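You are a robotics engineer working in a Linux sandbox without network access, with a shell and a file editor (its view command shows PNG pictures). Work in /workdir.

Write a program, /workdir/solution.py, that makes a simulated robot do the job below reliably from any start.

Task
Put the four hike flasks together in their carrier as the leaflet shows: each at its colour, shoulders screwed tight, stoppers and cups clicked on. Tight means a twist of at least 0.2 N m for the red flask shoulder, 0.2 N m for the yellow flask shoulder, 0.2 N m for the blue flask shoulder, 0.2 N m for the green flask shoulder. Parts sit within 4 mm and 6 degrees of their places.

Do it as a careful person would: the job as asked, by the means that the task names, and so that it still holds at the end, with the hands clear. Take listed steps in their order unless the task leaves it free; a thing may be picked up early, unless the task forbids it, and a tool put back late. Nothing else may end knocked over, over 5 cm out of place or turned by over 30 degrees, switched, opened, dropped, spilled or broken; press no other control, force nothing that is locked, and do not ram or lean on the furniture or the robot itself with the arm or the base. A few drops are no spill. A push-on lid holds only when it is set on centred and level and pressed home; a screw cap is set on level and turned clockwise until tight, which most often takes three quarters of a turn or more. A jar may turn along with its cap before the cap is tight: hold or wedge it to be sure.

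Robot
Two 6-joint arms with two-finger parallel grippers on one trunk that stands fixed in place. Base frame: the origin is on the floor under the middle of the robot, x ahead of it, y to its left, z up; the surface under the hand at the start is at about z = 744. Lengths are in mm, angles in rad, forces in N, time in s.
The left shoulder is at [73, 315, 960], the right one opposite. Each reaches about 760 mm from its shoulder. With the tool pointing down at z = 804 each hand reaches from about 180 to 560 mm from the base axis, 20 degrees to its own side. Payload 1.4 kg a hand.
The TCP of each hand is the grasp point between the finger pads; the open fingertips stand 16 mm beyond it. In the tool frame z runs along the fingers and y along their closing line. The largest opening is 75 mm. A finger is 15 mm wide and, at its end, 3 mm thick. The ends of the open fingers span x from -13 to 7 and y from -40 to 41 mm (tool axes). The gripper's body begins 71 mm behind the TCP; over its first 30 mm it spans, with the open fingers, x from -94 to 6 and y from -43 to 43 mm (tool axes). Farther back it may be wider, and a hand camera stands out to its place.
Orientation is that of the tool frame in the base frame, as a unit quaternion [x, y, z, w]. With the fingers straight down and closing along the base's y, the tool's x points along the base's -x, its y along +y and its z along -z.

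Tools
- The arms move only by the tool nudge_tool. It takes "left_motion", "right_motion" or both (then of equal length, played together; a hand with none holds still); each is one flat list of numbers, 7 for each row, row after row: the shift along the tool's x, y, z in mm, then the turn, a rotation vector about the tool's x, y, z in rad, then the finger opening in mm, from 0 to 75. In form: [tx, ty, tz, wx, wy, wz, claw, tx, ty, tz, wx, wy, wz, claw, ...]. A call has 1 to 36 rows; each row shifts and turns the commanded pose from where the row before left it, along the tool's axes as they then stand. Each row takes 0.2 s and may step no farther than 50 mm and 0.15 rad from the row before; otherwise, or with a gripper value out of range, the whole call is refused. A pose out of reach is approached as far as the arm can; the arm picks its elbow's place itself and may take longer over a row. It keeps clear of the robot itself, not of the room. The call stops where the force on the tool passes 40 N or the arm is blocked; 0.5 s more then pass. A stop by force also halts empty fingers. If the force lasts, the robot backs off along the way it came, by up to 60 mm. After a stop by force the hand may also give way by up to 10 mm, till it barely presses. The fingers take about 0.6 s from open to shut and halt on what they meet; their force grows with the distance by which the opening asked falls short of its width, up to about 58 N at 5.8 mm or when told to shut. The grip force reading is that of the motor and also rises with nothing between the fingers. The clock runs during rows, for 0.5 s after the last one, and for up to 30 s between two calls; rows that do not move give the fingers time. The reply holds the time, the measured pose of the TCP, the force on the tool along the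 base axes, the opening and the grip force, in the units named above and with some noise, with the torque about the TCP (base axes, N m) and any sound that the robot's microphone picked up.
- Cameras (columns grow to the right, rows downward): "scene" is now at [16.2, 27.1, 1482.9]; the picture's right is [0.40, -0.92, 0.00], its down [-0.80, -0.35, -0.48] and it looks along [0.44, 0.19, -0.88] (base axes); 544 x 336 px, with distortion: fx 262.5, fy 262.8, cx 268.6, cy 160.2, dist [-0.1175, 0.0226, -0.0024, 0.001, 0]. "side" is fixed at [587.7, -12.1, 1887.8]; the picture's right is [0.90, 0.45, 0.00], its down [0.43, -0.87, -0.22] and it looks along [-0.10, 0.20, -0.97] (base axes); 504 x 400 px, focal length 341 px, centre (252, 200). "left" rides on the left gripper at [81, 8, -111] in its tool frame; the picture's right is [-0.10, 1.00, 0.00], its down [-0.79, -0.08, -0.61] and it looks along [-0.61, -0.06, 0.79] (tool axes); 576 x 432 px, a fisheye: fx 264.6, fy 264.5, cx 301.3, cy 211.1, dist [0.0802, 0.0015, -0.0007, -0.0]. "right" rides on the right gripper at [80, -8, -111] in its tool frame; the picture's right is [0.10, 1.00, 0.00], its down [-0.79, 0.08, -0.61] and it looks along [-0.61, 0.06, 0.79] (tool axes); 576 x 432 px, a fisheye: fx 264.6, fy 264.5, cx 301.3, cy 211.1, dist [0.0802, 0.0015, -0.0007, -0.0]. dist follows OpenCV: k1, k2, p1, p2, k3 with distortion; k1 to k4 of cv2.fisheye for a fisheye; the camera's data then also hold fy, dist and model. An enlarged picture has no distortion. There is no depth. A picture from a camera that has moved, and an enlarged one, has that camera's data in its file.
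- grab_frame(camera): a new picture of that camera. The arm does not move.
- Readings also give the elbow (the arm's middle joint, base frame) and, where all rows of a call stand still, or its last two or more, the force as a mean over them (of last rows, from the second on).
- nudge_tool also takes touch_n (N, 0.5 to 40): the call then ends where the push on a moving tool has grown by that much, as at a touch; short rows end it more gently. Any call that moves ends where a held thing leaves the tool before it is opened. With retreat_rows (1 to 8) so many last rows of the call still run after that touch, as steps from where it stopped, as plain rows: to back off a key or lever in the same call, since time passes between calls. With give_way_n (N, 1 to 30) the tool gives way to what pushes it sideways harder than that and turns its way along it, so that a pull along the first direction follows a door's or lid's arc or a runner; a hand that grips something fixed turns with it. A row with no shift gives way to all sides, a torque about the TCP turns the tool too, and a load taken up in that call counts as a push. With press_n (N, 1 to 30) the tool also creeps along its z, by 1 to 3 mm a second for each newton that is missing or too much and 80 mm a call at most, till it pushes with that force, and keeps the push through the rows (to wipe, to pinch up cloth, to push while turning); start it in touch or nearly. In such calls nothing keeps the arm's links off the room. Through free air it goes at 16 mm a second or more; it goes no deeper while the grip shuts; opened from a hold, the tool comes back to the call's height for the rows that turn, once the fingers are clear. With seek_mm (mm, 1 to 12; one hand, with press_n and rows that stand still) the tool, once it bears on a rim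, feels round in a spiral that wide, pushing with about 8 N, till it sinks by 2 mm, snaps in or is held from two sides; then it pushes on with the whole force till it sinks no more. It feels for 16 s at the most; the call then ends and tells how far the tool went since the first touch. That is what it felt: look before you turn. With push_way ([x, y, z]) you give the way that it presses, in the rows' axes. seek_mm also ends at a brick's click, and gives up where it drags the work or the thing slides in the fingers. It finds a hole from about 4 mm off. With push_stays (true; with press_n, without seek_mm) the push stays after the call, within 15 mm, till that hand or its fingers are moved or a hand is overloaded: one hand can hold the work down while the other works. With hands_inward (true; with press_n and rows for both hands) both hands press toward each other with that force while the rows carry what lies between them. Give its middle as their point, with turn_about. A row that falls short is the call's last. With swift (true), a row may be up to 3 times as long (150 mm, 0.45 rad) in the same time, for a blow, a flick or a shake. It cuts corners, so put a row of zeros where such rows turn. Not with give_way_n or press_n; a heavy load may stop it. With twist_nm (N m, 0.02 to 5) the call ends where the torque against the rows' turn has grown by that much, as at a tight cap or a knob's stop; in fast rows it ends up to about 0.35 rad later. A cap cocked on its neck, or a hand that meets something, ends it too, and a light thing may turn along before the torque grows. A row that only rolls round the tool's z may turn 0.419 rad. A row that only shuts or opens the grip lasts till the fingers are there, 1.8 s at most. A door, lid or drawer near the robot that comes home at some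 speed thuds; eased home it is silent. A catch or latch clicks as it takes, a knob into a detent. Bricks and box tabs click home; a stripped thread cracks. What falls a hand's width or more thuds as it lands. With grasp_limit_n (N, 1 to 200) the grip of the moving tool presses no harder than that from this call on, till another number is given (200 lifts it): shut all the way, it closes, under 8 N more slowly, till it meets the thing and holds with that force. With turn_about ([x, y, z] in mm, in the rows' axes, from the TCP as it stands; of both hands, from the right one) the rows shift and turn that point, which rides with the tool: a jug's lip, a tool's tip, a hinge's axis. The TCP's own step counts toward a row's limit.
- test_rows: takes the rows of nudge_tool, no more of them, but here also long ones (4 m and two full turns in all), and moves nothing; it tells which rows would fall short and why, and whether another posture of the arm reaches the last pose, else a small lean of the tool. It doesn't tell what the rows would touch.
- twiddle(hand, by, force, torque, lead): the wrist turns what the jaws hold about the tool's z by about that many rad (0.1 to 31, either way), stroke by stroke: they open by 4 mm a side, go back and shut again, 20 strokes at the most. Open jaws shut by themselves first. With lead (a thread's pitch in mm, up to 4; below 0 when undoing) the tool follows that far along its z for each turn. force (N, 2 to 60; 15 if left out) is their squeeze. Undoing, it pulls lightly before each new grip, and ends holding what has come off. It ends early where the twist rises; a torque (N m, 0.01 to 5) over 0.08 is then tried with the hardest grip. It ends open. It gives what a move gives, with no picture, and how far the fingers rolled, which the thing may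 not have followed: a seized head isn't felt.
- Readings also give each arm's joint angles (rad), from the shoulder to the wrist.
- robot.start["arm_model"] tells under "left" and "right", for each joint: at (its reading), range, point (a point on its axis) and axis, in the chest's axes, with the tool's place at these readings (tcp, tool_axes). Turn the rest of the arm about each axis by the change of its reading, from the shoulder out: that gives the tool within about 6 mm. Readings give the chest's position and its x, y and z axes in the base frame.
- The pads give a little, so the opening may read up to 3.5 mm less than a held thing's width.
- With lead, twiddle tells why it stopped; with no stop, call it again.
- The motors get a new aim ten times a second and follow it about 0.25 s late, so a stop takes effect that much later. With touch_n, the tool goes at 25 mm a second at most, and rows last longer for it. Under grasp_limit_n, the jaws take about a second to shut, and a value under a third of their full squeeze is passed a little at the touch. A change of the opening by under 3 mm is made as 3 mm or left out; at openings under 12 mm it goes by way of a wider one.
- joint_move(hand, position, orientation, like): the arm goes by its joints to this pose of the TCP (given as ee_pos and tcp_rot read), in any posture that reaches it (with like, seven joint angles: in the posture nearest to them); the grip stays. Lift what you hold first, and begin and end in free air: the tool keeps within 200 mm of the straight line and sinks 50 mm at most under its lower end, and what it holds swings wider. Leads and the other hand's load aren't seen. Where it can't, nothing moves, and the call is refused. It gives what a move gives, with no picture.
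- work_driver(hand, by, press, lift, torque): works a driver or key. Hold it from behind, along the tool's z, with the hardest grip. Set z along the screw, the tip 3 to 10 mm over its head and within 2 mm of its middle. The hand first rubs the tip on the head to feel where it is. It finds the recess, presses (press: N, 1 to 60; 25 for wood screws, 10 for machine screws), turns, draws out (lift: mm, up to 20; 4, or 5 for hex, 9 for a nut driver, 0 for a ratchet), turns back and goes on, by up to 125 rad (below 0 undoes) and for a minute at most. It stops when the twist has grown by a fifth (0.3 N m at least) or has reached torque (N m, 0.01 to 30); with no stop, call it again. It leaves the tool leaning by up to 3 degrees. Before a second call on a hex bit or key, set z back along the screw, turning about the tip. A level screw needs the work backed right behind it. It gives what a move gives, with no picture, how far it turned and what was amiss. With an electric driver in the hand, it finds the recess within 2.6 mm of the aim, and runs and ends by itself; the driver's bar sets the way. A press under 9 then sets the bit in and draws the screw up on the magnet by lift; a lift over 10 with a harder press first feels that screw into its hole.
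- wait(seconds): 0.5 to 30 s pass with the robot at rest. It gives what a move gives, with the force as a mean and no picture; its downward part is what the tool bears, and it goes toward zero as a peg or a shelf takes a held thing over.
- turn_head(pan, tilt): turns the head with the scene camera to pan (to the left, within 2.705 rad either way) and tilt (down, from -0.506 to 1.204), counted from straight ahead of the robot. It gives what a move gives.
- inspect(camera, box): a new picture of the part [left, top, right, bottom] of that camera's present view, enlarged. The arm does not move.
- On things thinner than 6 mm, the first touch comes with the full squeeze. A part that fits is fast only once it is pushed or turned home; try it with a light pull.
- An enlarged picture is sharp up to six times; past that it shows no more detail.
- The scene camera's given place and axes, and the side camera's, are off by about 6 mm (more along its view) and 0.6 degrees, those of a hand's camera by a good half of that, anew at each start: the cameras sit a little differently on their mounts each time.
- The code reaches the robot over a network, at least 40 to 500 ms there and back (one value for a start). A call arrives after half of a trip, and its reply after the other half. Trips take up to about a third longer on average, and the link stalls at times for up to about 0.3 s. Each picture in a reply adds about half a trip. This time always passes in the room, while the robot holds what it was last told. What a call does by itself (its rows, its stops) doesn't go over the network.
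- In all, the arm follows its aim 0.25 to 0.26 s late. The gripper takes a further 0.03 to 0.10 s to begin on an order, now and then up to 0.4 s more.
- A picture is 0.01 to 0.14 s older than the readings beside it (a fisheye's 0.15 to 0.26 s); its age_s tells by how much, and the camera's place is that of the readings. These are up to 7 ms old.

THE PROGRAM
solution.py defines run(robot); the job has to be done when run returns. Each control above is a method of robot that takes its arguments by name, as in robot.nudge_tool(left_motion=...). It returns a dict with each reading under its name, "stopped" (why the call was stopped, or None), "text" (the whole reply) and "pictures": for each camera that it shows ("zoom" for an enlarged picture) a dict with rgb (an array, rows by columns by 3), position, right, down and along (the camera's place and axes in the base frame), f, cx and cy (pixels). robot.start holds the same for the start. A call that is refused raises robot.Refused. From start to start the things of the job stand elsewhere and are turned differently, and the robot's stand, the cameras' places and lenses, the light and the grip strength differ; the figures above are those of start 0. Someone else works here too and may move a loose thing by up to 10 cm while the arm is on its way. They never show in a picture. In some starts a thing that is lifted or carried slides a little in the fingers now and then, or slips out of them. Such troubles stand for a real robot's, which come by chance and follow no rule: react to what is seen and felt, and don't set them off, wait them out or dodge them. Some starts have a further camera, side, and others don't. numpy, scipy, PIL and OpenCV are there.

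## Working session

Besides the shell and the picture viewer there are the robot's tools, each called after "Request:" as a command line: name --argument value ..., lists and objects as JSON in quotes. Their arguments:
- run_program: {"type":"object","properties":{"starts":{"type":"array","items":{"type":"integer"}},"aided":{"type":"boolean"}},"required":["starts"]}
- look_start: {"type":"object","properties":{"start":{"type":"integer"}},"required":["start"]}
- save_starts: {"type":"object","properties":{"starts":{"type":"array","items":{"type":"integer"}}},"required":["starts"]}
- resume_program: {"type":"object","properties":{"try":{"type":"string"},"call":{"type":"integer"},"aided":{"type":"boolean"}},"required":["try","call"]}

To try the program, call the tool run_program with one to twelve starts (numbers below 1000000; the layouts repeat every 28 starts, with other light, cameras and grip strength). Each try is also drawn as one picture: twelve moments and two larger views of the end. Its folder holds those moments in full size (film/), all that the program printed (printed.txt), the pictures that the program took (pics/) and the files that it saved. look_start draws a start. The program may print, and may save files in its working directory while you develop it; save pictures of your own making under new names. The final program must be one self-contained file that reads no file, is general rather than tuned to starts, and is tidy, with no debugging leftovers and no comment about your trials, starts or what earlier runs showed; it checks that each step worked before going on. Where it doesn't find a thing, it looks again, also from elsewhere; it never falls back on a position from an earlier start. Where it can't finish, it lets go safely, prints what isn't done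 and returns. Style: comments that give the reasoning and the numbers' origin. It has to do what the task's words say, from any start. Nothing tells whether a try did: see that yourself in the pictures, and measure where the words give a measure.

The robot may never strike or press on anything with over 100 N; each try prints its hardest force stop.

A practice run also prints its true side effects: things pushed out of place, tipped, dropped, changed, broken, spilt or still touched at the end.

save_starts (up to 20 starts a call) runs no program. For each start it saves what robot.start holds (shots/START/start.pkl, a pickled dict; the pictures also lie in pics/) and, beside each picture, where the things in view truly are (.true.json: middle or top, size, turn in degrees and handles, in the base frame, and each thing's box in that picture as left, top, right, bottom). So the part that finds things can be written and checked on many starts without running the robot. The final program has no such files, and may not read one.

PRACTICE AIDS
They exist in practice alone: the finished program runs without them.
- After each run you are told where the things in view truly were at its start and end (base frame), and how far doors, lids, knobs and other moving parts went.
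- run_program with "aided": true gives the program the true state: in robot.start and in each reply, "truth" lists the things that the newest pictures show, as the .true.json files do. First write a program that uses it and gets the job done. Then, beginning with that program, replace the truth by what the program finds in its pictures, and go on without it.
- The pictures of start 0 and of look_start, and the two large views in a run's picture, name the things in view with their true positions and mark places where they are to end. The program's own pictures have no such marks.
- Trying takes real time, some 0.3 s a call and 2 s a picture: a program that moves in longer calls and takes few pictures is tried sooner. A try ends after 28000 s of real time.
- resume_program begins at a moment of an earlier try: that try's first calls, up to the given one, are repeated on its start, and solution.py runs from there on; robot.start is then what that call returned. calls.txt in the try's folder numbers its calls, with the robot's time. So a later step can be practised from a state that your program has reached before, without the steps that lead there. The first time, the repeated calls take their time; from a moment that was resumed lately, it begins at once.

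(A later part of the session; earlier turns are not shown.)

```bash
cd /workdir && cat src/f_plan.py src/g_sight.py
```

```text
# ---------------------------------------------------------------------------- planning

# The leaflet's steps. The pads hold a part at the height grip, give or take the leeway, where
# it has this width. Its foot meets the flask at the height mouth, comes to rest at rest and
# ends at seat, all counted from the floor of the well. At about this tilt the hand sees both
# the part and its seat.
Step = namedtuple("Step", "grip leeway width mouth rest seat tilt")
STEPS = {
    "case": Step(98, 6, 59.5, 33, 0, 0, 0.5),
    "liner": Step(137, 3, 31, 125.5, 5, 5, 0.5),
    "shoulder": Step(14.5, 2, 59.7, 151, 120, 114, 0.3),
    "stopper": Step(27.5, 2, 31.2, 154, 139, 138, 0.4),
    "cup": Step(30, 5, 58.5, 169, 132.5, 130.5, 0.4),
}
HOVER = 10.0     # a part is lined up this far over the mouth,
ARRIVE = 35.0    # after it was carried to this height over it
HEADINGS = np.radians(np.arange(-180, 180, 10))
HOPELESS = 30.0  # the cost from which a move is not tried


def opening_for(part):
    return min(STEPS[part.kind].width + 26, OPEN)


def grip_at(part, tilt):
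    """The tool's pose in the axes of the part that it holds."""
    return tool_pose(STEPS[part.kind].grip * UP, 0, tilt) @ frame(place=-PAD)


def holding(place, grip, like):
    """The tool's pose for this grip on a round part at this place, heading like another pose."""
    heading = bearing(place[:3, :3].T @ like[:3, 1]) - bearing(grip[:3, 1])
    return place @ frame(about(2, heading)) @ grip


def lowest(shape, turn):
    """How far a round shape reaches below its origin when it is turned like this."""
    return -np.min(shape.profile @ (-np.linalg.norm(turn[:2, 2]), turn[2, 2]))


def stance(shape, heading, lean):
    """A round shape's pose on the table, with its middle over the origin."""
    turn = about(2, heading) @ about(1, lean)
    return frame(turn, [*(-turn @ shape.middle)[:2], lowest(shape, turn)])


def backed_off(tool, shape, place):
    """The tool drawn up and a little back, till the fingers are 22 mm over the part."""
    top = place[2, 3] + lowest(shape, -place[:3, :3])
    return shifted(tool, [*(-25 * tool[:2, 2]), top + 30 - carry(tool, PAD)[2]])


def hand_balls(opening):
    """Balls (x, y, z, radius) in tool axes that cover fingers, body, motor and camera."""
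    balls = [(x, sign * (opening + thick) / 2, z, thick / 2) for sign in (-1, 1)
             for z, back, thick in ((14, -7, 4), (4, -15, 5.5), (-10, -24, 6.5), (-24, -38, 11),
                                    (-40, -64, 18), (-56, -93, 24))
             for x in np.linspace(back + thick / 2, 7 - thick / 2, 3 - back // 40)]
    balls += box((-78, -44, -10), (-28, 0, 28), [-84], [19])
    return np.array(balls + [(-44, 0, -115, 31), (-44, 0, -145, 31), (15, 0, -120, 16),
                             (48, 0, -124, 16), (83, 0, -120, 23)])


class Room:
    """What an arm has to keep clear of, as things stand now."""

    def __init__(self, hand, opening, but=()):
        world, self.hand, self.balls = hand.world, hand, hand_balls(opening)
        self.floor, self.solids = world.table.pose()[2, 3], []
        for thing in world.known():
            if thing.parent is hand:
                skin = np.vstack([circle(thing.shape.radius, z, np.arange(0, 6.2, 0.63))[0]
                                  for z in np.linspace(0, thing.shape.height, 5)])
                skin = carry(inverse(hand.pose()) @ thing.pose(), skin)
                self.balls = np.vstack([self.balls, np.pad(skin, ((0, 0), (0, 1)))])
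            elif thing not in but:
                self.solids.append((thing.shape, inverse(thing.pose())))
        self.radii = np.r_[self.balls[:, 3], 36, 42, 45, 42, 42]

    def gaps(self, postures):
        """For each posture, the arm's distance from each solid, the table and the plate."""
        centres = []
        for q in postures:
            tool, axes, (*_, elbow, fourth, wrist, _) = forward(self.hand.side,
                                                                q + self.hand.error())
            centres.append(np.vstack([carry(tool, self.balls[:, :3]), wrist, wrist - 63 * axes[4],
                                      np.linspace(fourth, elbow, 5)[:3]]))
        centres = np.array(centres) + self.hand.shift()
        gaps = [shape.distance(carry(back, centres)) for shape, back in self.solids]
        # The robot keeps off its plate by its readings, which are up to 15 mm off at the camera.
        gaps += [centres[..., 2] - self.floor, PLATE.distance(centres) - 15]
        return np.min(gaps - self.radii, axis=2).T

    def costs(self, shape, place, grip, rise):
        """How bad each heading is for taking or leaving a part at a place, by way of this rise:
        for being near things, the joints' limits or a snag, and for a twisted wrist."""
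        costs, postures = np.full(len(HEADINGS), np.inf), []
        for i, heading in enumerate(HEADINGS):
            tool = place @ frame(about(2, heading)) @ grip
            q, room = self.hand.joints_for(tool)
            if room > 0 and tool[2, 2] < 0 and abs(tool[2, 1]) < 0.3:
                others, rooms = zip(self.hand.joints_for(shifted(tool, rise * UP)),
                                    self.hand.joints_for(backed_off(tool, shape, place)))
                if min(rooms) > 0:
                    costs[i] = (0.12 / (min(room, *rooms) + 0.02) + q[4] ** 2 + 0.15 * q[5] ** 2
                                + 10 * abs(tool[2, 1]))
                    costs[i] += 3 * sum(in_rows(step_between(tool, snag)) < 2
                                        for snag in self.hand.snags)
                    postures += [q, *others]
        if postures:
            gaps = self.gaps(postures).reshape(len(postures) // 3, 3, -1).min(axis=1)
            costs[costs < np.inf] += nearness(gaps)
        return costs

    def route(self, start, goal):
        """A short and clear path of joint angles: up and in, across, out and down."""
        def corners(q):
            pose, plane = self.hand.pose_at(q), about(2, q[0])
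            return np.clip([self.hand.joints_for(shifted(pose, plane @ (-back, 0, up)))[0]
                            for up in (0, 50, 110, 190) for back in (0, 70, 160)],
                           JOINT_MIN + 0.03, JOINT_MAX - 0.03)

        def length(a, b):
            return np.linalg.norm((a - b) * (1, 1, 0.8, 0.5, 0.4, 0.3))

        def leg(a, b):
            return np.linspace(a, b, int(length(a, b) / 0.05) + 2)

        def ends(q):
            return [(c, length(q, c), self.gaps(leg(q, c)).min(axis=0)) for c in corners(q)]

        def cost(way, gaps):
            return 0.8 * way + nearness(gaps - 10)  # a moving arm strays by some 10 mm

        choices = [(a, b, out + length(a, b) + down, np.minimum(first, last))
                   for (a, out, first), (b, down, last) in box(ends(start), ends(goal))]
        best, path = np.inf, None
        for a, b, way, gaps in sorted(choices, key=lambda choice: cost(*choice[2:])):
            if cost(way, gaps) > best - 0.05:
                break
            total = cost(way, np.minimum(gaps, self.gaps(leg(a, b)).min(axis=0)))
            if total < best:
                best, path = total, [*leg(start, a), *leg(a, b), *leg(b, goal)]
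        if best > cost(0, self.gaps([start, goal]).min(axis=0)) + HOPELESS:
            raise Mishap(f"the {self.hand.side} arm has no clear way")
        return path


def nearness(gaps):
    """A cost for gaps under 50 mm: 1 for one of 10 mm, and hopeless at a touch."""
    return np.linalg.norm(12 / np.clip(gaps, 0.3, 50) - 12 / 50 + np.maximum(-gaps, 0), axis=-1)


def best_stroke(costs):
    """The cost and the two end headings of the best span for screwing stroke by stroke."""
    spans = [(costs[i:j + 1].max() + 2.5 / (HEADINGS[j] - HEADINGS[i]), HEADINGS[j], HEADINGS[i])
             for i in range(len(costs)) for j in range(i + 2, min(i + 14, len(costs)))]
    return min(spans)


# The arm takes the part with this grip and about this pose of the tool, and brings it to the
# place: its seat, or else a spot on the table from which it can be taken better.
Move = namedtuple("Move", "cost arm part grip tool place final")


class Planner:
    """Chooses arm, grip and way for a part. The same tilt of the hand has to do at both ends of
    a move, but as all parts are round, the headings are free."""

    def __init__(self, arms, part, flask):
        self.arms, self.part, self.flask, self.step = arms, part, flask, STEPS[part.kind]
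        self.seat = flask.place(self.step.seat)
        self.seat_costs = {}

    def leaving(self, arm, grip, place, final):
        """The cost of leaving the part at the place, and the tool's pose for it."""
        room = Room(arm.hand, opening_for(self.part), [self.part, *self.flask.parts * final])
        costs = room.costs(self.part.shape, place, grip,
                           ARRIVE + final * (self.step.mouth - self.step.seat))
        cost, heading = costs.min(), HEADINGS[costs.argmin()]
        if final and self.part.kind == "shoulder":
            cost, *ends = best_stroke(costs)
            heading = np.mean(ends)
        cost += final * 15 * (np.arccos(-grip[2, 2]) - self.step.tilt) ** 2
        return cost, place @ frame(about(2, heading)) @ grip

    def takings(self, place):
        """The ways to take the part from this place, best first, as moves without a goal."""
        upright = place[2, 2] > 0.9
        moves = []
        for arm in self.arms:
            room = Room(arm.hand, opening_for(self.part), [self.part])
            for tilt in np.arange(0.1, 1.45, 0.1) if upright else np.arange(-3.1, 3.15, 0.2):
                grip = grip_at(self.part, tilt)
                costs = room.costs(self.part.shape, place, grip, ARRIVE)
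                gaps = self.part.shape.distance(carry(grip, room.balls[:, :3])) - room.balls[:, 3]
                if costs.min() < HOPELESS and gaps.min() > 4:
                    tool = place @ frame(about(2, HEADINGS[costs.argmin()])) @ grip
                    cost = costs.min() + 3 * (np.arccos(-tool[2, 2]) - self.step.tilt) ** 2
                    moves.append(Move(cost, arm, self.part, grip, tool, None, False))
        return sorted(moves, key=lambda move: move.cost)

    def direct(self, takings):
        """The best of these takings, with the seat as its goal."""
        best = Move(np.inf, *[None] * 6)
        for move in takings:
            key = move.arm, move.grip.tobytes()
            if key not in self.seat_costs:
                self.seat_costs[key] = self.leaving(move.arm, move.grip, self.seat, True)[0]
            if move.cost + self.seat_costs[key] < best.cost:
                best = move._replace(cost=move.cost + self.seat_costs[key], place=self.seat,
                                     final=True)
        return best

    def by_way_of(self, takings, places, best):
        """The best move to one of these places, given with the cost from there on, if it
        beats the best so far. Setting a part down and taking it again costs 3 in itself."""
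        for place, onward in places:
            for move in takings:
                cost = move.cost + onward + 3
                if cost < best.cost:
                    cost += self.leaving(move.arm, move.grip, place, False)[0]
                    if cost < best.cost:
                        best = move._replace(cost=cost, place=place)
        return best

    def next_move(self, spots):
        """The best first move; spots are free points of the table."""
        shape, takings = self.part.shape, self.takings(self.part.pose())
        best = self.direct(takings)
        if takings and best.cost > takings[0].cost + 6:
            places = [frame(place=spot) for spot in spots]
            best = self.by_way_of(takings, [(place, self.direct(self.takings(place)).cost)
                                            for place in places], best)
        if best.cost > HOPELESS and self.part.pose()[2, 2] < 0.9:
            # It cannot be stood up in one go: lay it down with its top toward an arm first.
            places = [shifted(stance(shape, bearing(base - spot), np.pi / 2), spot)
                      for spot in spots[:3] for base in ARM_BASE.values()]
            best = self.by_way_of(takings, [(place, 0) for place in places], best)
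        return best


# ---------------------------------------------------------------------------- looking

# Postures in which the arms are high, and out of the head's view and of each other's way.
PARKED = {"left": np.array([1.9, 0.15, 1.45, 1.0, 0, 0]),
          "right": np.array([-0.6, 0, 1.6, 1.2, 0, 0])}
# Poses (place, heading, tilt) from which the hand cameras overlook the table. All joints differ
# among them, which tells the joints' errors apart.
LOOKOUTS = {
    "right": [((400, -50, 1020), 1.2, 0.6), ((300, 50, 990), 0.1, 0.45),
              ((350, -20, 980), 0.9, 0.2), ((330, -250, 1000), 0.2, 0.6)],
    "left": [((330, 400, 990), -0.5, 0.45), ((330, 60, 1000), 0.3, 0.5),
             ((360, 250, 980), 0, 0.15), ((400, 300, 1040), 0.1, 0.7),
             ((280, 560, 990), 0.7, 0.4)],
}
HEAD_PANS = (0.35, -0.15, 0.8)  # from the first, the head sees all that the arms can reach
LOOSE = np.array([1, 1, 0, 0, 0, 0.004])  # how a thing on the table shifts, for each mm


class Sight:
    """Keeps the world in step with what the cameras see."""

    def __init__(self, rig):
        self.rig, self.world = rig, rig.world
        self.calibrated = set()

    def picture(self, camera, part=None):
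        reply = (self.rig.call("inspect", camera=camera, box=[int(edge) for edge in part])
                 if part is not None else self.rig.call("grab_frame", camera=camera))
        return next(iter(reply["pictures"].values()))

    def review(self, picture, camera):
        """Fit all known things to the picture, those first that tell most about the camera."""
        world, matches = self.world, {}
        eye = camera.pose()[:3, 3]
        for thing in sorted(world.known(), key=lambda thing: (
                thing is not world.carrier, thing is world.leaflet,
                np.linalg.norm(thing.middle() - eye) / thing.shape.reach)):
            matches[thing] = match = world.match(picture, camera, thing)
            if match.good:
                match.accept()
                self.calibrated.add(camera)
            elif camera not in self.calibrated:
                break
        return matches

    def look(self, arm):
        """Look through a hand's camera. Gives the picture and each thing's match with it."""
        hand, picture = arm.hand, Picture(self.picture(arm.side))
        if not hand.camera.parent:
            mount = inverse(forward(arm.side, hand.q)[0]) @ picture.pose_read
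            hand.camera.attach(hand, hand.pose() @ mount, HAND_MOUNT)
        for thing in self.world.known():
            if thing.parent in (self.world.table, self.world.carrier):
                thing.doubt(0.15 * LOOSE)
        return picture, self.review(picture, hand.camera)

    def tour(self, arm):
        """Look from each of an arm's lookouts."""
        for place, heading, tilt in LOOKOUTS[arm.side]:
            self.rig.travel(arm, tool_pose(place, heading, tilt))
            picture, _ = self.look(arm)
            fingers = self.world.match(picture, arm.hand.camera, arm.hand.gripper)
            if fingers.good and arm.opening == OPEN:
                fingers.accept()
            yield picture

    def overview(self, pan):
        """The head's view of the table, from 3 x 3 enlargements: a stopper is 10 px wide in one."""
        for arm in self.rig.arms:
            self.rig.park(arm)
        self.rig.call("turn_head", pan=pan, tilt=1.0)
        size = np.tile(self.rig.robot.start["pictures"]["scene"]["rgb"].shape[1::-1], 2)
        picture = Picture(stitch([
            self.picture("scene", np.clip((i, j, i + 1, j + 1) * size / 3 + (-2, -2, 2, 2), 0, size))
            for i, j in box(range(3), range(3))]))
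        self.world.head.attach(None, picture.pose_read, HEAD_MOUNT)
        self.calibrated.add(self.world.head)
        for thing, match in self.review(picture, self.world.head).items():
            moved = match.visible and not match.good if thing is self.world.carrier else match.gone
            if moved and thing.parent is self.world.table:
                thing.parent = None
        return picture

    def search(self, picture, camera, things, cells, fallen=False):
        """Search the cells for these things, standing upright or, if fallen, in any way."""
        for _, like in itertools.groupby(things, key=str):
            like = list(like)
            if like[0].kind in STEPS:
                leans = [(0, 0)] + fallen * [(0, np.pi), *box(HEADINGS[::2], [np.pi / 2])]
                stances = [stance(like[0].shape, *lean) for lean in leans]
            else:  # the carrier may be turned any way; the leaflet faces the robot
                turns = np.arange(0, 2 * np.pi, 0.06) if like[0].kind == "carrier" \
                    else np.arange(-0.5, 0.5, 0.025)
                stances = [frame(about(2, turn)) for turn in turns]
            self.world.search(picture, camera, like, stances, cells)

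    def lost(self):
        return [thing for thing in (self.world.carrier, *self.world.parts) if not thing.parent]

    def search_all(self, picture, camera, fallen):
        world = self.world
        # The search takes long for a thing that may be turned, so begin in the likeliest area.
        for cells in (cells_around(WORK_MIDDLE, 200), cells_around(WORK_MIDDLE, 1000)):
            if not world.carrier.parent:
                self.search(picture, camera, [world.carrier], cells)
        if world.carrier.parent:
            if not world.leaflet.parent:
                behind = world.carrier.middle() + (200, 0, 0)
                self.search(picture, camera, [world.leaflet], cells_around(behind, 150))
            self.search(picture, camera, sorted(self.lost(), key=lambda part: -part.shape.height),
                        cells_around(WORK_MIDDLE, 1000), fallen)

    def views(self):
        """Ever more views of the table, with their cameras."""
        yield self.overview(HEAD_PANS[0]), self.world.head
        for arm in self.rig.arms if self.world.carrier.parent else ():
            for picture in self.tour(arm):
                if arm.hand.camera in self.calibrated:
                    yield picture, arm.hand.camera
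        for pan in HEAD_PANS[1:]:
            yield self.overview(pan), self.world.head

    def find_lost(self, fallen, seats=()):
        """Look for all things whose place is not known, from one view after the other: on the
        table, and in the flasks that they may have fallen into."""
        for picture, camera in self.views():
            for part, flask in seats:
                if not part.parent and not any(map(flask.has_in_mouth, self.world.parts)):
                    flask.centre(part, STEPS[part.kind].rest, 2)
                    match = self.world.match(picture, camera, part)
                    part.parent = part.parent if match.score > 0.6 else None
            self.search_all(picture, camera, fallen)
            if not self.lost():
                return

    def confirm_carrier(self, arm):
        """Make sure that the carrier, or else a case in it, is seen where it should be."""
        carrier = self.world.carrier
        if not any(match.good for thing, match in self.look(arm)[1].items()
                   if carrier in (thing, thing.parent)):
            raise Mishap("the carrier is no longer where it was")

    def confirm(self, arm, thing):
        """Make sure that the thing is where the hand is about to work on it."""
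        before = thing.middle()
        thing.doubt(3 * LOOSE)
        picture, matches = self.look(arm)
        for other, match in matches.items():
            if other.parent is self.world.table and other is not self.world.leaflet and (
                    match.gone or (other is thing and not match.good)):
                # Someone may have moved it, by up to 100 mm. If it is not found, a thing that
                # is only in the way is still kept clear of at its old place.
                old = other.pose()
                self.search(picture, arm.hand.camera, [other], cells_around(other.middle(), 110))
                if not other.parent and other is not thing:
                    other.put(self.world.table, old, 3 * LOOSE)
        if not thing.parent or np.linalg.norm(thing.middle() - before) > 12:
            raise Mishap(f"the {thing} is no longer where it was")
```

```bash
cd /workdir && cat src/h_job.py dev/hooks.py
```

```text
# ---------------------------------------------------------------------------- the job

IN_HAND = np.array([1.0, 0.4, 1.0, 0.006, 0.012, 0.006])  # doubt of a part just taken (tool axes)
IN_FLASK = np.array([0.5, 0.5, 0.3, 0.003, 0.003, 0])     # and of one that sits in its flask
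TIGHT = 0.28     # N m: the 0.2 that are asked for, and twice the scatter of the reading
THREAD = 13.0    # rad from setting a shoulder on till it begins to get tight, slip included
LIGHT_PUSH, HARD_PUSH = 8, 28  # N on a shoulder while it runs down, and to tighten it
SEATED = 2.5     # mm that a part may be off its seat: the 4 that are allowed, less the doubt


class Flask:
    """A well of the carrier, with the parts that are done in it."""

    def __init__(self, world, colour):
        self.carrier, self.colour, self.parts = world.carrier, colour, []

    def due(self):
        """The kind of part that comes next."""
        return [*STEPS, None][len(self.parts)]

    def place(self, height):
        """An upright pose this far above the well's floor, in line with the topmost part."""
        floor = carry(self.carrier.pose(), WELLS[self.colour])
        if self.parts:
            floor[:2] = carry(self.parts[-1].pose(), self.parts[-1].shape.height * UP)[:2]
        return frame(place=floor + height * UP)

    def miss(self, part):
        """How far the part's foot is beside its seat, and how far above it."""
        miss = part.pose()[:3, 3] - self.place(STEPS[part.kind].seat)[:3, 3]
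        return np.linalg.norm(miss[:2]), miss[2]

    def height_of(self, part):
        return STEPS[part.kind].seat + self.miss(part)[1]

    def holder(self):
        """What the next part rides on. A case has some play in its well, and takes all along."""
        return self.parts[0] if self.parts else self.carrier

    def has_in_mouth(self, part):
        return part.parent is self.holder() and part not in self.parts and self.miss(part)[0] < 10

    def centre(self, part, height, doubt):
        """The part is in the mouth, which centres it, at a height that is in doubt."""
        part.put(self.holder(), self.place(height), IN_FLASK + (0, 0, doubt, 0, 0, 0))
        self.holder().doubt(LOOSE if self.parts else FIXED)

    def add(self, part):
        part.put(self.holder(), shifted(part.pose(), -self.miss(part)[1] * UP), IN_FLASK)
        self.parts.append(part)


class Job:
    """The steps of the work, each with its check."""

    def __init__(self, robot):
        self.rig = Rig(robot)
        self.world, self.sight = self.rig.world, Sight(self.rig)
        self.flasks = [Flask(self.world, colour) for colour in COLOURS]
        self.table_edges = None

    def survey(self, _):
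        self.sight.find_lost(fallen=False)
        if not self.world.carrier.parent:
            raise Mishap("the carrier is not to be seen")
        for arm in self.rig.arms:
            list(self.sight.tour(arm))
        # Between the things that stand on it, there is surely table.
        self.table_edges = ConvexHull([thing.pose()[:2, 3]
                                       for thing in self.world.known()]).equations

    def free_spots(self, part):
        """A few points of the table with much room around them, where both arms work well."""
        spots = np.array(box(range(260, 560, 15), range(-250, 600, 15),
                             [self.world.table.pose()[2, 3]]))
        spots = spots[(spots[:, :2] @ self.table_edges[:, :2].T + self.table_edges[:, 2]).max(1) < 0]
        room = self.world.room(spots + 10 * UP, part) - part.shape.radius
        merit = np.minimum(room, 70) - 0.12 * np.linalg.norm(spots[:, :2] - (370, 30), axis=1)
        chosen = []
        for spot in spots[room > 15][np.argsort(-merit[room > 15])]:
            if all(np.linalg.norm(spot - other) > 60 for other in chosen):
                chosen.append(spot)
        return chosen[:8]

    def holds(self, arm, part):
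        """The pads give by up to 3.5 mm; a part that has slid may be held at a narrower place."""
        return arm.opening == 0 and -9 < arm.hand.width - STEPS[part.kind].width < 3

    def take(self, move):
        """Grip the part where it is."""
        arm, part, leeway = move.arm, move.part, STEPS[move.part.kind].leeway
        arm.opening = opening_for(part)
        self.rig.travel(arm, backed_off(move.tool, part.shape, part.pose()))
        self.sight.confirm(arm, part)
        tool = holding(part.pose(), move.grip, move.tool)
        arm.settle(backed_off(tool, part.shape, part.pose()), 3, 15)
        arm.line(shifted(tool, 3 * UP))
        arm.settle(tool, 2, leeway)
        self.sight.confirm(arm, part)
        tool = holding(part.pose(), move.grip, move.tool)
        if not arm.is_at(tool, 2.5, leeway + 0.5):
            arm.settle(tool, 2, leeway)
        self.close_on(arm, part)

    def close_on(self, arm, part):
        hand = arm.hand
        own = inverse(hand.pose()) @ part.pose()
        arm.fingers(0)
        if not self.holds(arm, part):
            raise Mishap(f"the fingers closed to {hand.width} mm on the {part}")
        # The pads centre the part between them, and turn it parallel to them.
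        pinched = carry(own, STEPS[part.kind].grip * UP)
        turn = np.cross(own[:3, 2], unit(own[:3, 2] * (1, 0, 1)))
        own = twist(np.r_[0, -pinched[1], 0, turn], pinched) @ own
        part.attach(hand, hand.pose() @ own, IN_HAND, STEPS[part.kind].grip * UP)

    def measure_held(self, arm, part):
        """Look how the part sits in the fingers now, as it may have slid. Gives the grip."""
        picture, matches = self.sight.look(arm)
        match = matches.get(part)
        if not self.holds(arm, part):
            raise Mishap(f"the {part} has left the fingers")
        if not (match and match.good):
            part.doubt(IN_HAND * (5, 1, 5, 2, 8, 2))
            match = self.world.match(picture, arm.hand.camera, part)
            if match.good:
                match.accept()
        return inverse(part.pose()) @ arm.hand.pose()

    def line_up(self, arm, part, place, like):
        """Bring the held part exactly to the place, which is a function as each look refines it."""
        for _ in range(4):
            grip = self.measure_held(arm, part)
            miss = part.pose()[:3, 3] - place()[:3, 3]
            if np.linalg.norm(miss[:2]) < 1.3 and abs(miss[2]) < 5:
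                break
            tool = holding(place(), grip, like)
            if not arm.is_at(tool, 8, 8):
                arm.line(shifted(tool, 4 * UP))
            arm.settle(tool, 1.2, 4.5)
        return grip

    def carry_to(self, arm, part, flask, place, final):
        """Carry the held part to above the place. Gives the tool's pose for leaving it there."""
        grip, step = inverse(part.pose()) @ arm.hand.pose(), STEPS[part.kind]
        cost, tool = Planner([arm], part, flask).leaving(
            arm, holding(np.eye(4), grip, np.eye(4)), place, final)
        if cost == np.inf:
            raise Mishap(f"the {part} sits awkwardly in the fingers")
        self.rig.travel(arm, shifted(tool, (ARRIVE + final * (step.mouth - step.seat)) * UP))
        part.doubt(IN_HAND * (1, 0, 1, 0, 1, 0))
        return tool

    def let_go(self, arm, part):
        """Open the fingers and draw them back, evenly on both sides of the part."""
        arm.relax()
        arm.fingers(opening_for(part))
        tool, pose = arm.hand.pose(), part.pose()
        aside = (carry(pose, STEPS[part.kind].grip * UP) - tool[:3, 3]) @ tool[:3, 1]
        arm.line(backed_off(shifted(tool, aside * tool[:3, 1]), part.shape, pose))

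    def set_down(self, arm, part, flask, place):
        tool = self.carry_to(arm, part, flask, place, False)
        grip = self.line_up(arm, part, lambda: shifted(place, HOVER * UP), tool)
        arm.shake(arm.joints_for(holding(shifted(place, -5 * UP), grip, tool)) + arm.sag, 6)
        part.put(self.world.table, frame(place=(*part.pose()[:2, 3], place[2, 3])), 3 * LOOSE)
        self.let_go(arm, part)
        self.sight.confirm(arm, part)

    def insert(self, arm, part, flask):
        """Lower the held part into or onto the flask, till it rests there."""
        step = STEPS[part.kind]
        tool = self.carry_to(arm, part, flask, flask.place(step.seat), True)
        self.sight.confirm_carrier(arm)

        def tool_at(height):
            return holding(flask.place(height), grip, tool)

        def sinks(offset):
            entered = step.mouth - 14
            arm.shake(arm.joints_for(shifted(tool_at(entered), offset)) + arm.sag, 10)
            if flask.height_of(part) < step.mouth - 6:
                if entered - step.rest > 20:
                    arm.line(tool_at(step.rest + 10), 0.2)
                arm.shake(arm.joints_for(tool_at(step.rest - 3)) + arm.sag, 8)
                arm.push(4, strength=1.5)
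            return flask.height_of(part) < step.rest + 3 or "snap" in self.rig.heard

        # The camera is least sure along its view, so further tries go nearer and farther first.
        ahead, aside = np.cross(tool[:3, 1], UP), tool[:3, 1]
        for offset in (0 * ahead, 3 * ahead, -3 * ahead, 2.5 * aside, -2.5 * aside):
            grip = self.line_up(arm, part,
                                lambda: shifted(flask.place(step.mouth + HOVER), offset), tool)
            rests = False
            try:
                rests = sinks(offset)
            finally:
                if not rests:  # whatever comes next, the only way out is straight up
                    arm.relax()
                    arm.line(tool_at(step.mouth + HOVER))
            if rests:
                return
        raise Mishap(f"the {part} does not go into the {flask.colour} flask")

    def click_on(self, arm, part):
        """Press ever harder till the part snaps home. Push fits take up to about 25 N."""
        for force in (12, 19, 25, 30, 34):
            if "snap" in self.rig.heard:
                return
            arm.push(force)
        if "snap" not in self.rig.heard:
            raise Mishap(f"the {part} did not click")

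    def twist_on(self, arm, axis):
        """The torque that resisted a clockwise turn about this upright axis as the last move
        ended. It is read at once, as the work creeps and so takes it off within a second."""
        reply, lever = self.rig.reply, (arm.hand.pose()[:3, 3] - axis) / 1000
        return reply[arm.side + "_torque"][2] + np.cross(lever, reply[arm.side + "_wrist_force"])[2]

    def screw(self, arm, part, flask):
        """Turn the shoulder clockwise, stroke by stroke, till it is tight.

        For the last stroke, a hard push wedges the case on the floor of its well. That holds
        about 0.02 N m for each newton, and then slips, so the thread cannot be overdone. The
        arm's own friction is in the torque reading, too: the light strokes tell how much."""
        step = STEPS["shoulder"]
        grip = grip_at(part, np.arccos(-arm.hand.pose()[2, 2]))
        room = Room(arm.hand, OPEN, flask.parts)
        _, first, last = best_stroke(room.costs(part.shape, flask.place(step.seat), grip, HOVER))

        def tool_at(heading):
            return flask.place(flask.height_of(part)) @ frame(about(2, heading)) @ grip

        def swing(end, force):
            start = bearing(arm.hand.pose()[:3, 1] @ about(2, end + np.pi / 2)) + end
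            arm.follow([arm.joints_for(tool_at(at)) for at in np.linspace(start, end, 13)[1:]],
                       force=force)
            return start - end

        def take_again(heading):
            arm.relax()
            flask.centre(part, flask.height_of(part), 1.5)
            arm.fingers(OPEN)
            arm.anchor()
            swing(heading, 0)
            self.sight.look(arm)
            arm.settle(tool_at(heading), 2, step.leeway)
            self.close_on(arm, part)

        turned, light = swing(last, LIGHT_PUSH), []
        while turned < 1.6 * THREAD:
            take_again(first)
            turned += swing(last, LIGHT_PUSH)
            light.append(self.twist_on(arm, part.middle()))
            print('stroke', round(turned, 1), round(light[-1], 2), 0, 8, np.round(flask.miss(part), 1))
            if turned > THREAD:
                take_again(min(first, last + 0.7))
                swing(last, HARD_PUSH)
                print('stroke', round(turned, 1), round(self.twist_on(arm, part.middle()), 2), 0, 28, np.round(flask.miss(part), 1))
                if self.twist_on(arm, part.middle()) - np.median(light) > TIGHT:
                    return
        raise Mishap(f"the {part} does not get tight")

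    def carry_out(self, move, flask):
        arm, part = move.arm, move.part
        in_mouth = move.final and flask.has_in_mouth(part)
        self.take(move)
        self.rig.heard = ""
        if not in_mouth:
            arm.line(shifted(arm.hand.pose(), ARRIVE * UP))
            if not move.final:
                return self.set_down(arm, part, flask, move.place)
            self.insert(arm, part, flask)
        try:
            if part.kind == "shoulder":
                self.screw(arm, part, flask)
            elif part.kind in ("stopper", "cup"):
                self.click_on(arm, part)
        finally:
            flask.centre(part, flask.height_of(part), 3)
            self.let_go(arm, part)
        match = self.sight.look(arm)[1][part]
        print('end', np.round(flask.miss(part), 1), round(match.score, 2))
        if match.gone:
            part.parent = None
        if match.gone or flask.miss(part)[1] > SEATED:
            raise Mishap(f"the {part} does not sit right")
        flask.add(part)

    def recover(self):
        """Get both hands empty and clear after a mishap."""
        for arm in self.rig.arms:
            for part in self.world.parts:
                if part.parent is arm.hand and not self.holds(arm, part):
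                    part.parent = None
                    self.rig.call("wait", seconds=5)  # till it has stopped rolling
                elif part.parent is arm.hand:
                    planner = Planner([arm], part, self.flasks[0])
                    grip = holding(np.eye(4), inverse(part.pose()) @ arm.hand.pose(), np.eye(4))
                    self.set_down(arm, part, self.flasks[0], min(
                        [frame(place=spot) for spot in self.free_spots(part)],
                        key=lambda place: planner.leaving(arm, grip, place, False)[0]))
            if not arm.parked:
                arm.back_out()

    def attempt(self, action, tries):
        """Do something, and after a mishap clear the hands and do it anew. True once it is done."""
        for earlier in range(tries):
            try:
                if earlier:
                    self.recover()
                action(earlier)
                return True
            except Mishap as mishap:
                print(f"Mishap: {mishap}.")
        return False

    def choose(self, pairs):
        """The easiest move for these pairs of part and flask, and the flask that it is for."""
        begun = [(part, flask) for part, flask in pairs if flask.has_in_mouth(part)]
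        # Like parts go to the far wells first, so that the arm need not reach over neighbours.
        farthest = max((flask for _, flask in pairs),
                       key=lambda flask: np.linalg.norm(flask.place(0)[:3, 3] - ARM_BASE["left"]))
        pairs = begun or [(part, flask) for part, flask in pairs
                          if part.parent and (part.colour in COLOURS or flask is farthest)]
        best = Move(np.inf, *[None] * 6), None
        for detours, good_enough in ((False, 9), (True, 12)):
            for part, flask in pairs:
                move = Planner(self.rig.arms, part, flask).next_move(
                    self.free_spots(part) if detours else [])
                best = min(best, (move, flask), key=lambda choice: choice[0].cost)
                if detours and best[0].cost < good_enough:
                    break
            if best[0].cost < good_enough:
                break
        if best[0].cost > HOPELESS:
            raise Mishap("none of the parts that are due can be found and reached")
        return best

    def fit_one(self, kind, earlier):
        """Give one more of the flasks that are ready for it its part of this kind."""
        done = [part for flask in self.flasks for part in flask.parts]
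        pairs = [(part, flask) for part in self.world.parts for flask in self.flasks
                 if part.kind == kind == flask.due() and part not in done
                 and part.colour in (flask.colour, "grey")]
        if earlier:
            self.sight.find_lost(True, pairs)
        for _ in range(6):
            move, flask = self.choose(pairs)
            self.carry_out(move, flask)
            if move.final:
                return
        raise Mishap(f"setting down does not make any {kind} easier to take")

    def stand_clear(self, _):
        """Park the arms, and see that no flask has lost its top."""
        picture = self.sight.overview(HEAD_PANS[0])
        for flask in self.flasks:
            if flask.parts and self.world.match(picture, self.world.head, flask.parts[-1]).gone:
                flask.parts.pop()

    def do(self):
        if self.attempt(self.survey, 3):
            for kind, _ in box(STEPS, self.flasks):
                if not self.attempt(functools.partial(self.fit_one, kind), 7):
                    self.attempt(lambda _: self.recover(), 2)
                    break
        self.attempt(self.stand_clear, 3)


def run(robot):
    job = Job(robot)
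    job.do()
    for flask in job.flasks:
        missing = list(STEPS)[len(flask.parts):]
        print(f"The {flask.colour} flask", "still lacks: " + ", ".join(missing) + "."
              if missing else "is done.")


# ===== dev hooks
import pickle,time,builtins,os
np.set_printoptions(precision=1,suppress=True,linewidth=200)
_F=open('log.txt','w'); _S=dict(job=None,truth=None,n=0,pic=0,mishaps=0,t0=time.time(),last={}); _SNAP=[]
def _log(*a):
    r=_S['job'].rig.reply if _S['job'] else {'t':0}
    builtins.print('%d/%.0f'%(_S['n'],r['t']),*a,file=_F,flush=True)
def print(*a):
    _log(*a)
    if str(a[0]).startswith('Mishap'):
        _S['mishaps']+=1
        if _S['mishaps']>MAXMIS: raise SystemError('too many mishaps')
def _true(th):
    c=[t for t in _S['truth'] or [] if t['name'].endswith(th.kind) and (th.colour not in COLOURS or t['name'].startswith(th.colour))]
    if not c: return None
    t=min(c,key=lambda t:np.linalg.norm(t['centre']-th.middle()))
    return t if th.kind!='stopper' or np.linalg.norm(t['centre']-th.middle())<25 else None
def _err(th):
    t=_true(th)
    return '%s est%s %s tilt %.1f'%(th,th.middle().round(),'err%s'%(th.middle()-t['centre']) if t else '',np.degrees(np.arccos(min(1,th.pose()[2,2]))))+('/%s'%t['tilt'] if t else '')
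def _wrap(cls,name,before=None,after=None):
    f=getattr(cls,name)
    def g(*a,**k):
        if before: before(*a,**k)
        r=f(*a,**k)
        if after: after(r,*a,**k)
        return r
    setattr(cls,name,g)
def _call(r,rig,control,**k):
    _S['n']+=1
    if r.get('truth'):
        _S['truth']=r['truth']; busy=_S.get('part')
        for i,t in enumerate(r['truth']):
            key=(i,t['name']); o=_S['last'].get(key)
            if o is not None and np.linalg.norm(np.subtract(o,t['centre']))>4 and not (busy and t['name'].endswith(busy.kind) and (busy.colour=='grey' or t['name'].startswith(busy.colour)) and isinstance(busy.parent,Hand)): _log('  TRUE MOVE',key,o,'->',t['centre'],t['tilt'])
            _S['last'][key]=t['centre']
    x=[l for l in r['text'].split('\n') if l and not l.startswith(tuple(a+b for a in('left_','right_') for b in('ee_pos','tcp_rot','wrist_force','torque','width','grip_force','joint','elbow'))+('chest','head','t:','left joints','right joints','left_mean','right_mean'))]
    if x and control not in('grab_frame','inspect','wait') and not all('mean' in l for l in x): _log('  TEXT',control,x)
_wrap(Rig,'call',after=_call)
_wrap(Job,'__init__',after=lambda r,j,*a:_S.update(job=j))
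def _review(M,sight,pic,cam):
    im=pic.rgb[...,::-1].copy(); w=sight.world
    for th,m in M.items():
        o=m.outline
        if m.visible and len(o.pixels):
            for u,v in o.pixels: im[int(round(v)),int(round(u))]=(255,255,255) if m.good else (0,255,255)
            cv2.putText(im,'%.0f'%(100*m.score),tuple(o.pixels.mean(0).astype(int)),0,.35,(255,255,0),1)
    cv2.putText(im,str(_S['n']),(4,14),0,.5,(255,255,255),1); cv2.imwrite('v%04d.jpg'%_S['n'],im,[1,90])
    _SNAP.append(dict(n=_S['n'],cam=cam.pose(),data={k:v for k,v in pic.data.items() if k!='rgb'},table=w.table.pose()[2,3],things=[(t.pose(),type(t.parent).__name__) for t in [w.carrier,w.leaflet]+w.parts],hands={s:(h.q,h.error(),h.shift(),h.width) for s,h in w.hands.items()},truth=_S['truth'],side=cam.parent and cam.parent.side))
    _log('  look %d/%d'%(sum(m.good for m in M.values()),sum(m.visible for m in M.values())),*['%s:%.2f%s'%(t,m.score,'GONE'*int(m.gone)) for t,m in M.items() if m.gone or isinstance(t.parent,Hand)],*[_err(t) for t in M if t is _S.get('part')])
_wrap(Sight,'review',after=_review)
def _move(j,m,f): _S['part']=m.part; _S['flask']=f; _log('MOVE',m.part,'->',f.colour if m.final else m.place[:3,3],m.arm.side,'tilt %.1f cost %.1f'%(np.arccos(-m.tool[2,2]),m.cost),'real %.0f'%(time.time()-_S['t0']))
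def _rel(part,f):
    t=_true(part); c=_true(f.carrier)
    if not t or not c: return ''
    w=np.array(c['centre'])-20*UP+about(2,np.radians(c['yaw']))@WELLS[f.colour]
    if f.parts: w[:2]=_true(f.parts[0])['centre'][:2]
    return 'TRUE rel well %s tilt %s'%(np.array(t['centre'])-part.shape.middle-w,t['tilt'])
_wrap(Job,'carry_out',before=_move,after=lambda r,j,m,f:_log('DONE',m.part,_rel(m.part,f) if m.final else _err(m.part)))
_wrap(Job,'close_on',after=lambda r,j,a,p:_log('  closed',a.hand.width,'pad in part',carry(inverse(p.pose())@a.hand.pose(),PAD),_err(p)))
_wrap(Job,'line_up',after=lambda r,j,a,p,*k:_log('  lined',p.kind,_rel(p,_S['flask'])))
_wrap(Job,'insert',after=lambda r,j,a,p,f:_log('  inserted',np.round(f.miss(p),1),_rel(p,f)))
_wrap(Arm,'settle',before=lambda *a:_S.update(n0=_S['n']),after=lambda r,a,p,*k:_log('  settle x%d'%(_S['n']-_S['n0']),a.hand.pose()[:3,3]-p[:3,3],(a.sag*1e3).round()))
_wrap(Arm,'push',after=lambda r,a,f,*k,**kk:k or _log('  push',f,np.round(_S['flask'].miss(_S['part']),1),_rel(_S['part'],_S['flask'])))
def _tw(r,j,a,*k):
    j.sight.picture(a.side); T={t['name']:t for t in _S['truth']}; c=_S['flask'].colour
    if c+' flask shoulder' in T:
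        x,y,z=T[c+' flask shoulder'],T[c+' flask case'],T['flask carrier']; _log('   rel',(x['yaw']-y['yaw'])%360,'case',y['yaw'],y['tilt'],'carrier',z['centre'],z['yaw'],z['tilt'],j.rig.reply[a.side+'_wrist_force'],j.rig.reply[a.side+'_torque'])
def only(*cs): _wrap(Job,'__init__',after=lambda r,j,*a:setattr(j,'flasks',[f for f in j.flasks if f.colour in cs]))
def _bodies(j):
    w=j.world; return [w.table,w.head,w.carrier,w.leaflet]+w.parts+[b for h in w.hands.values() for b in(h,h.camera,h.gripper)]
def _save(j,*a):
    B=_bodies(j); ix=lambda b:B.index(b) if b else None
    pickle.dump(dict(n=_S['n'],x=j.world.state,P=j.world.covariance,B=[(ix(b.parent),b.local,b.pivot) for b in B],F=[[ix(p) for p in f.parts] for f in j.flasks],A=[(a.aim,a.opening,a.parked,a.sag) for a in j.rig.arms],C=[ix(c) for c in j.sight.calibrated],E=j.table_edges),open('state%04d.pkl'%_S['n'],'wb'))
def _load(j):
    d=pickle.load(open(RESUME,'rb')); B=_bodies(j); j.world.state,j.world.covariance=d['x'],d['P']; _S['n']=d['n']
    for b,(p,l,v) in zip(B,d['B']): b.parent,b.local,b.pivot=(None if p is None else B[p]),l,v
    for f,p in zip(j.flasks,d['F']): f.parts=[B[i] for i in p]
    for a,v in zip(j.rig.arms,d['A']): a.aim,a.opening,a.parked,a.sag=v
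    j.sight.calibrated={B[i] for i in d['C']}; j.table_edges=d['E']
_wrap(Job,'choose',before=_save)
RESUME=None; _survey=Job.survey
Job.survey=lambda j,e:_load(j) if RESUME else _survey(j,e)
_run=run
def run(robot):
    try: _run(robot)
    except SystemError as e: builtins.print(e)
    finally:
        pickle.dump(_SNAP,open('snap.pkl','wb')); j=_S['job']
        builtins.print([len(f.parts) for f in j.flasks],'mishaps',_S['mishaps'],'real %.0f'%(time.time()-_S['t0']))
```

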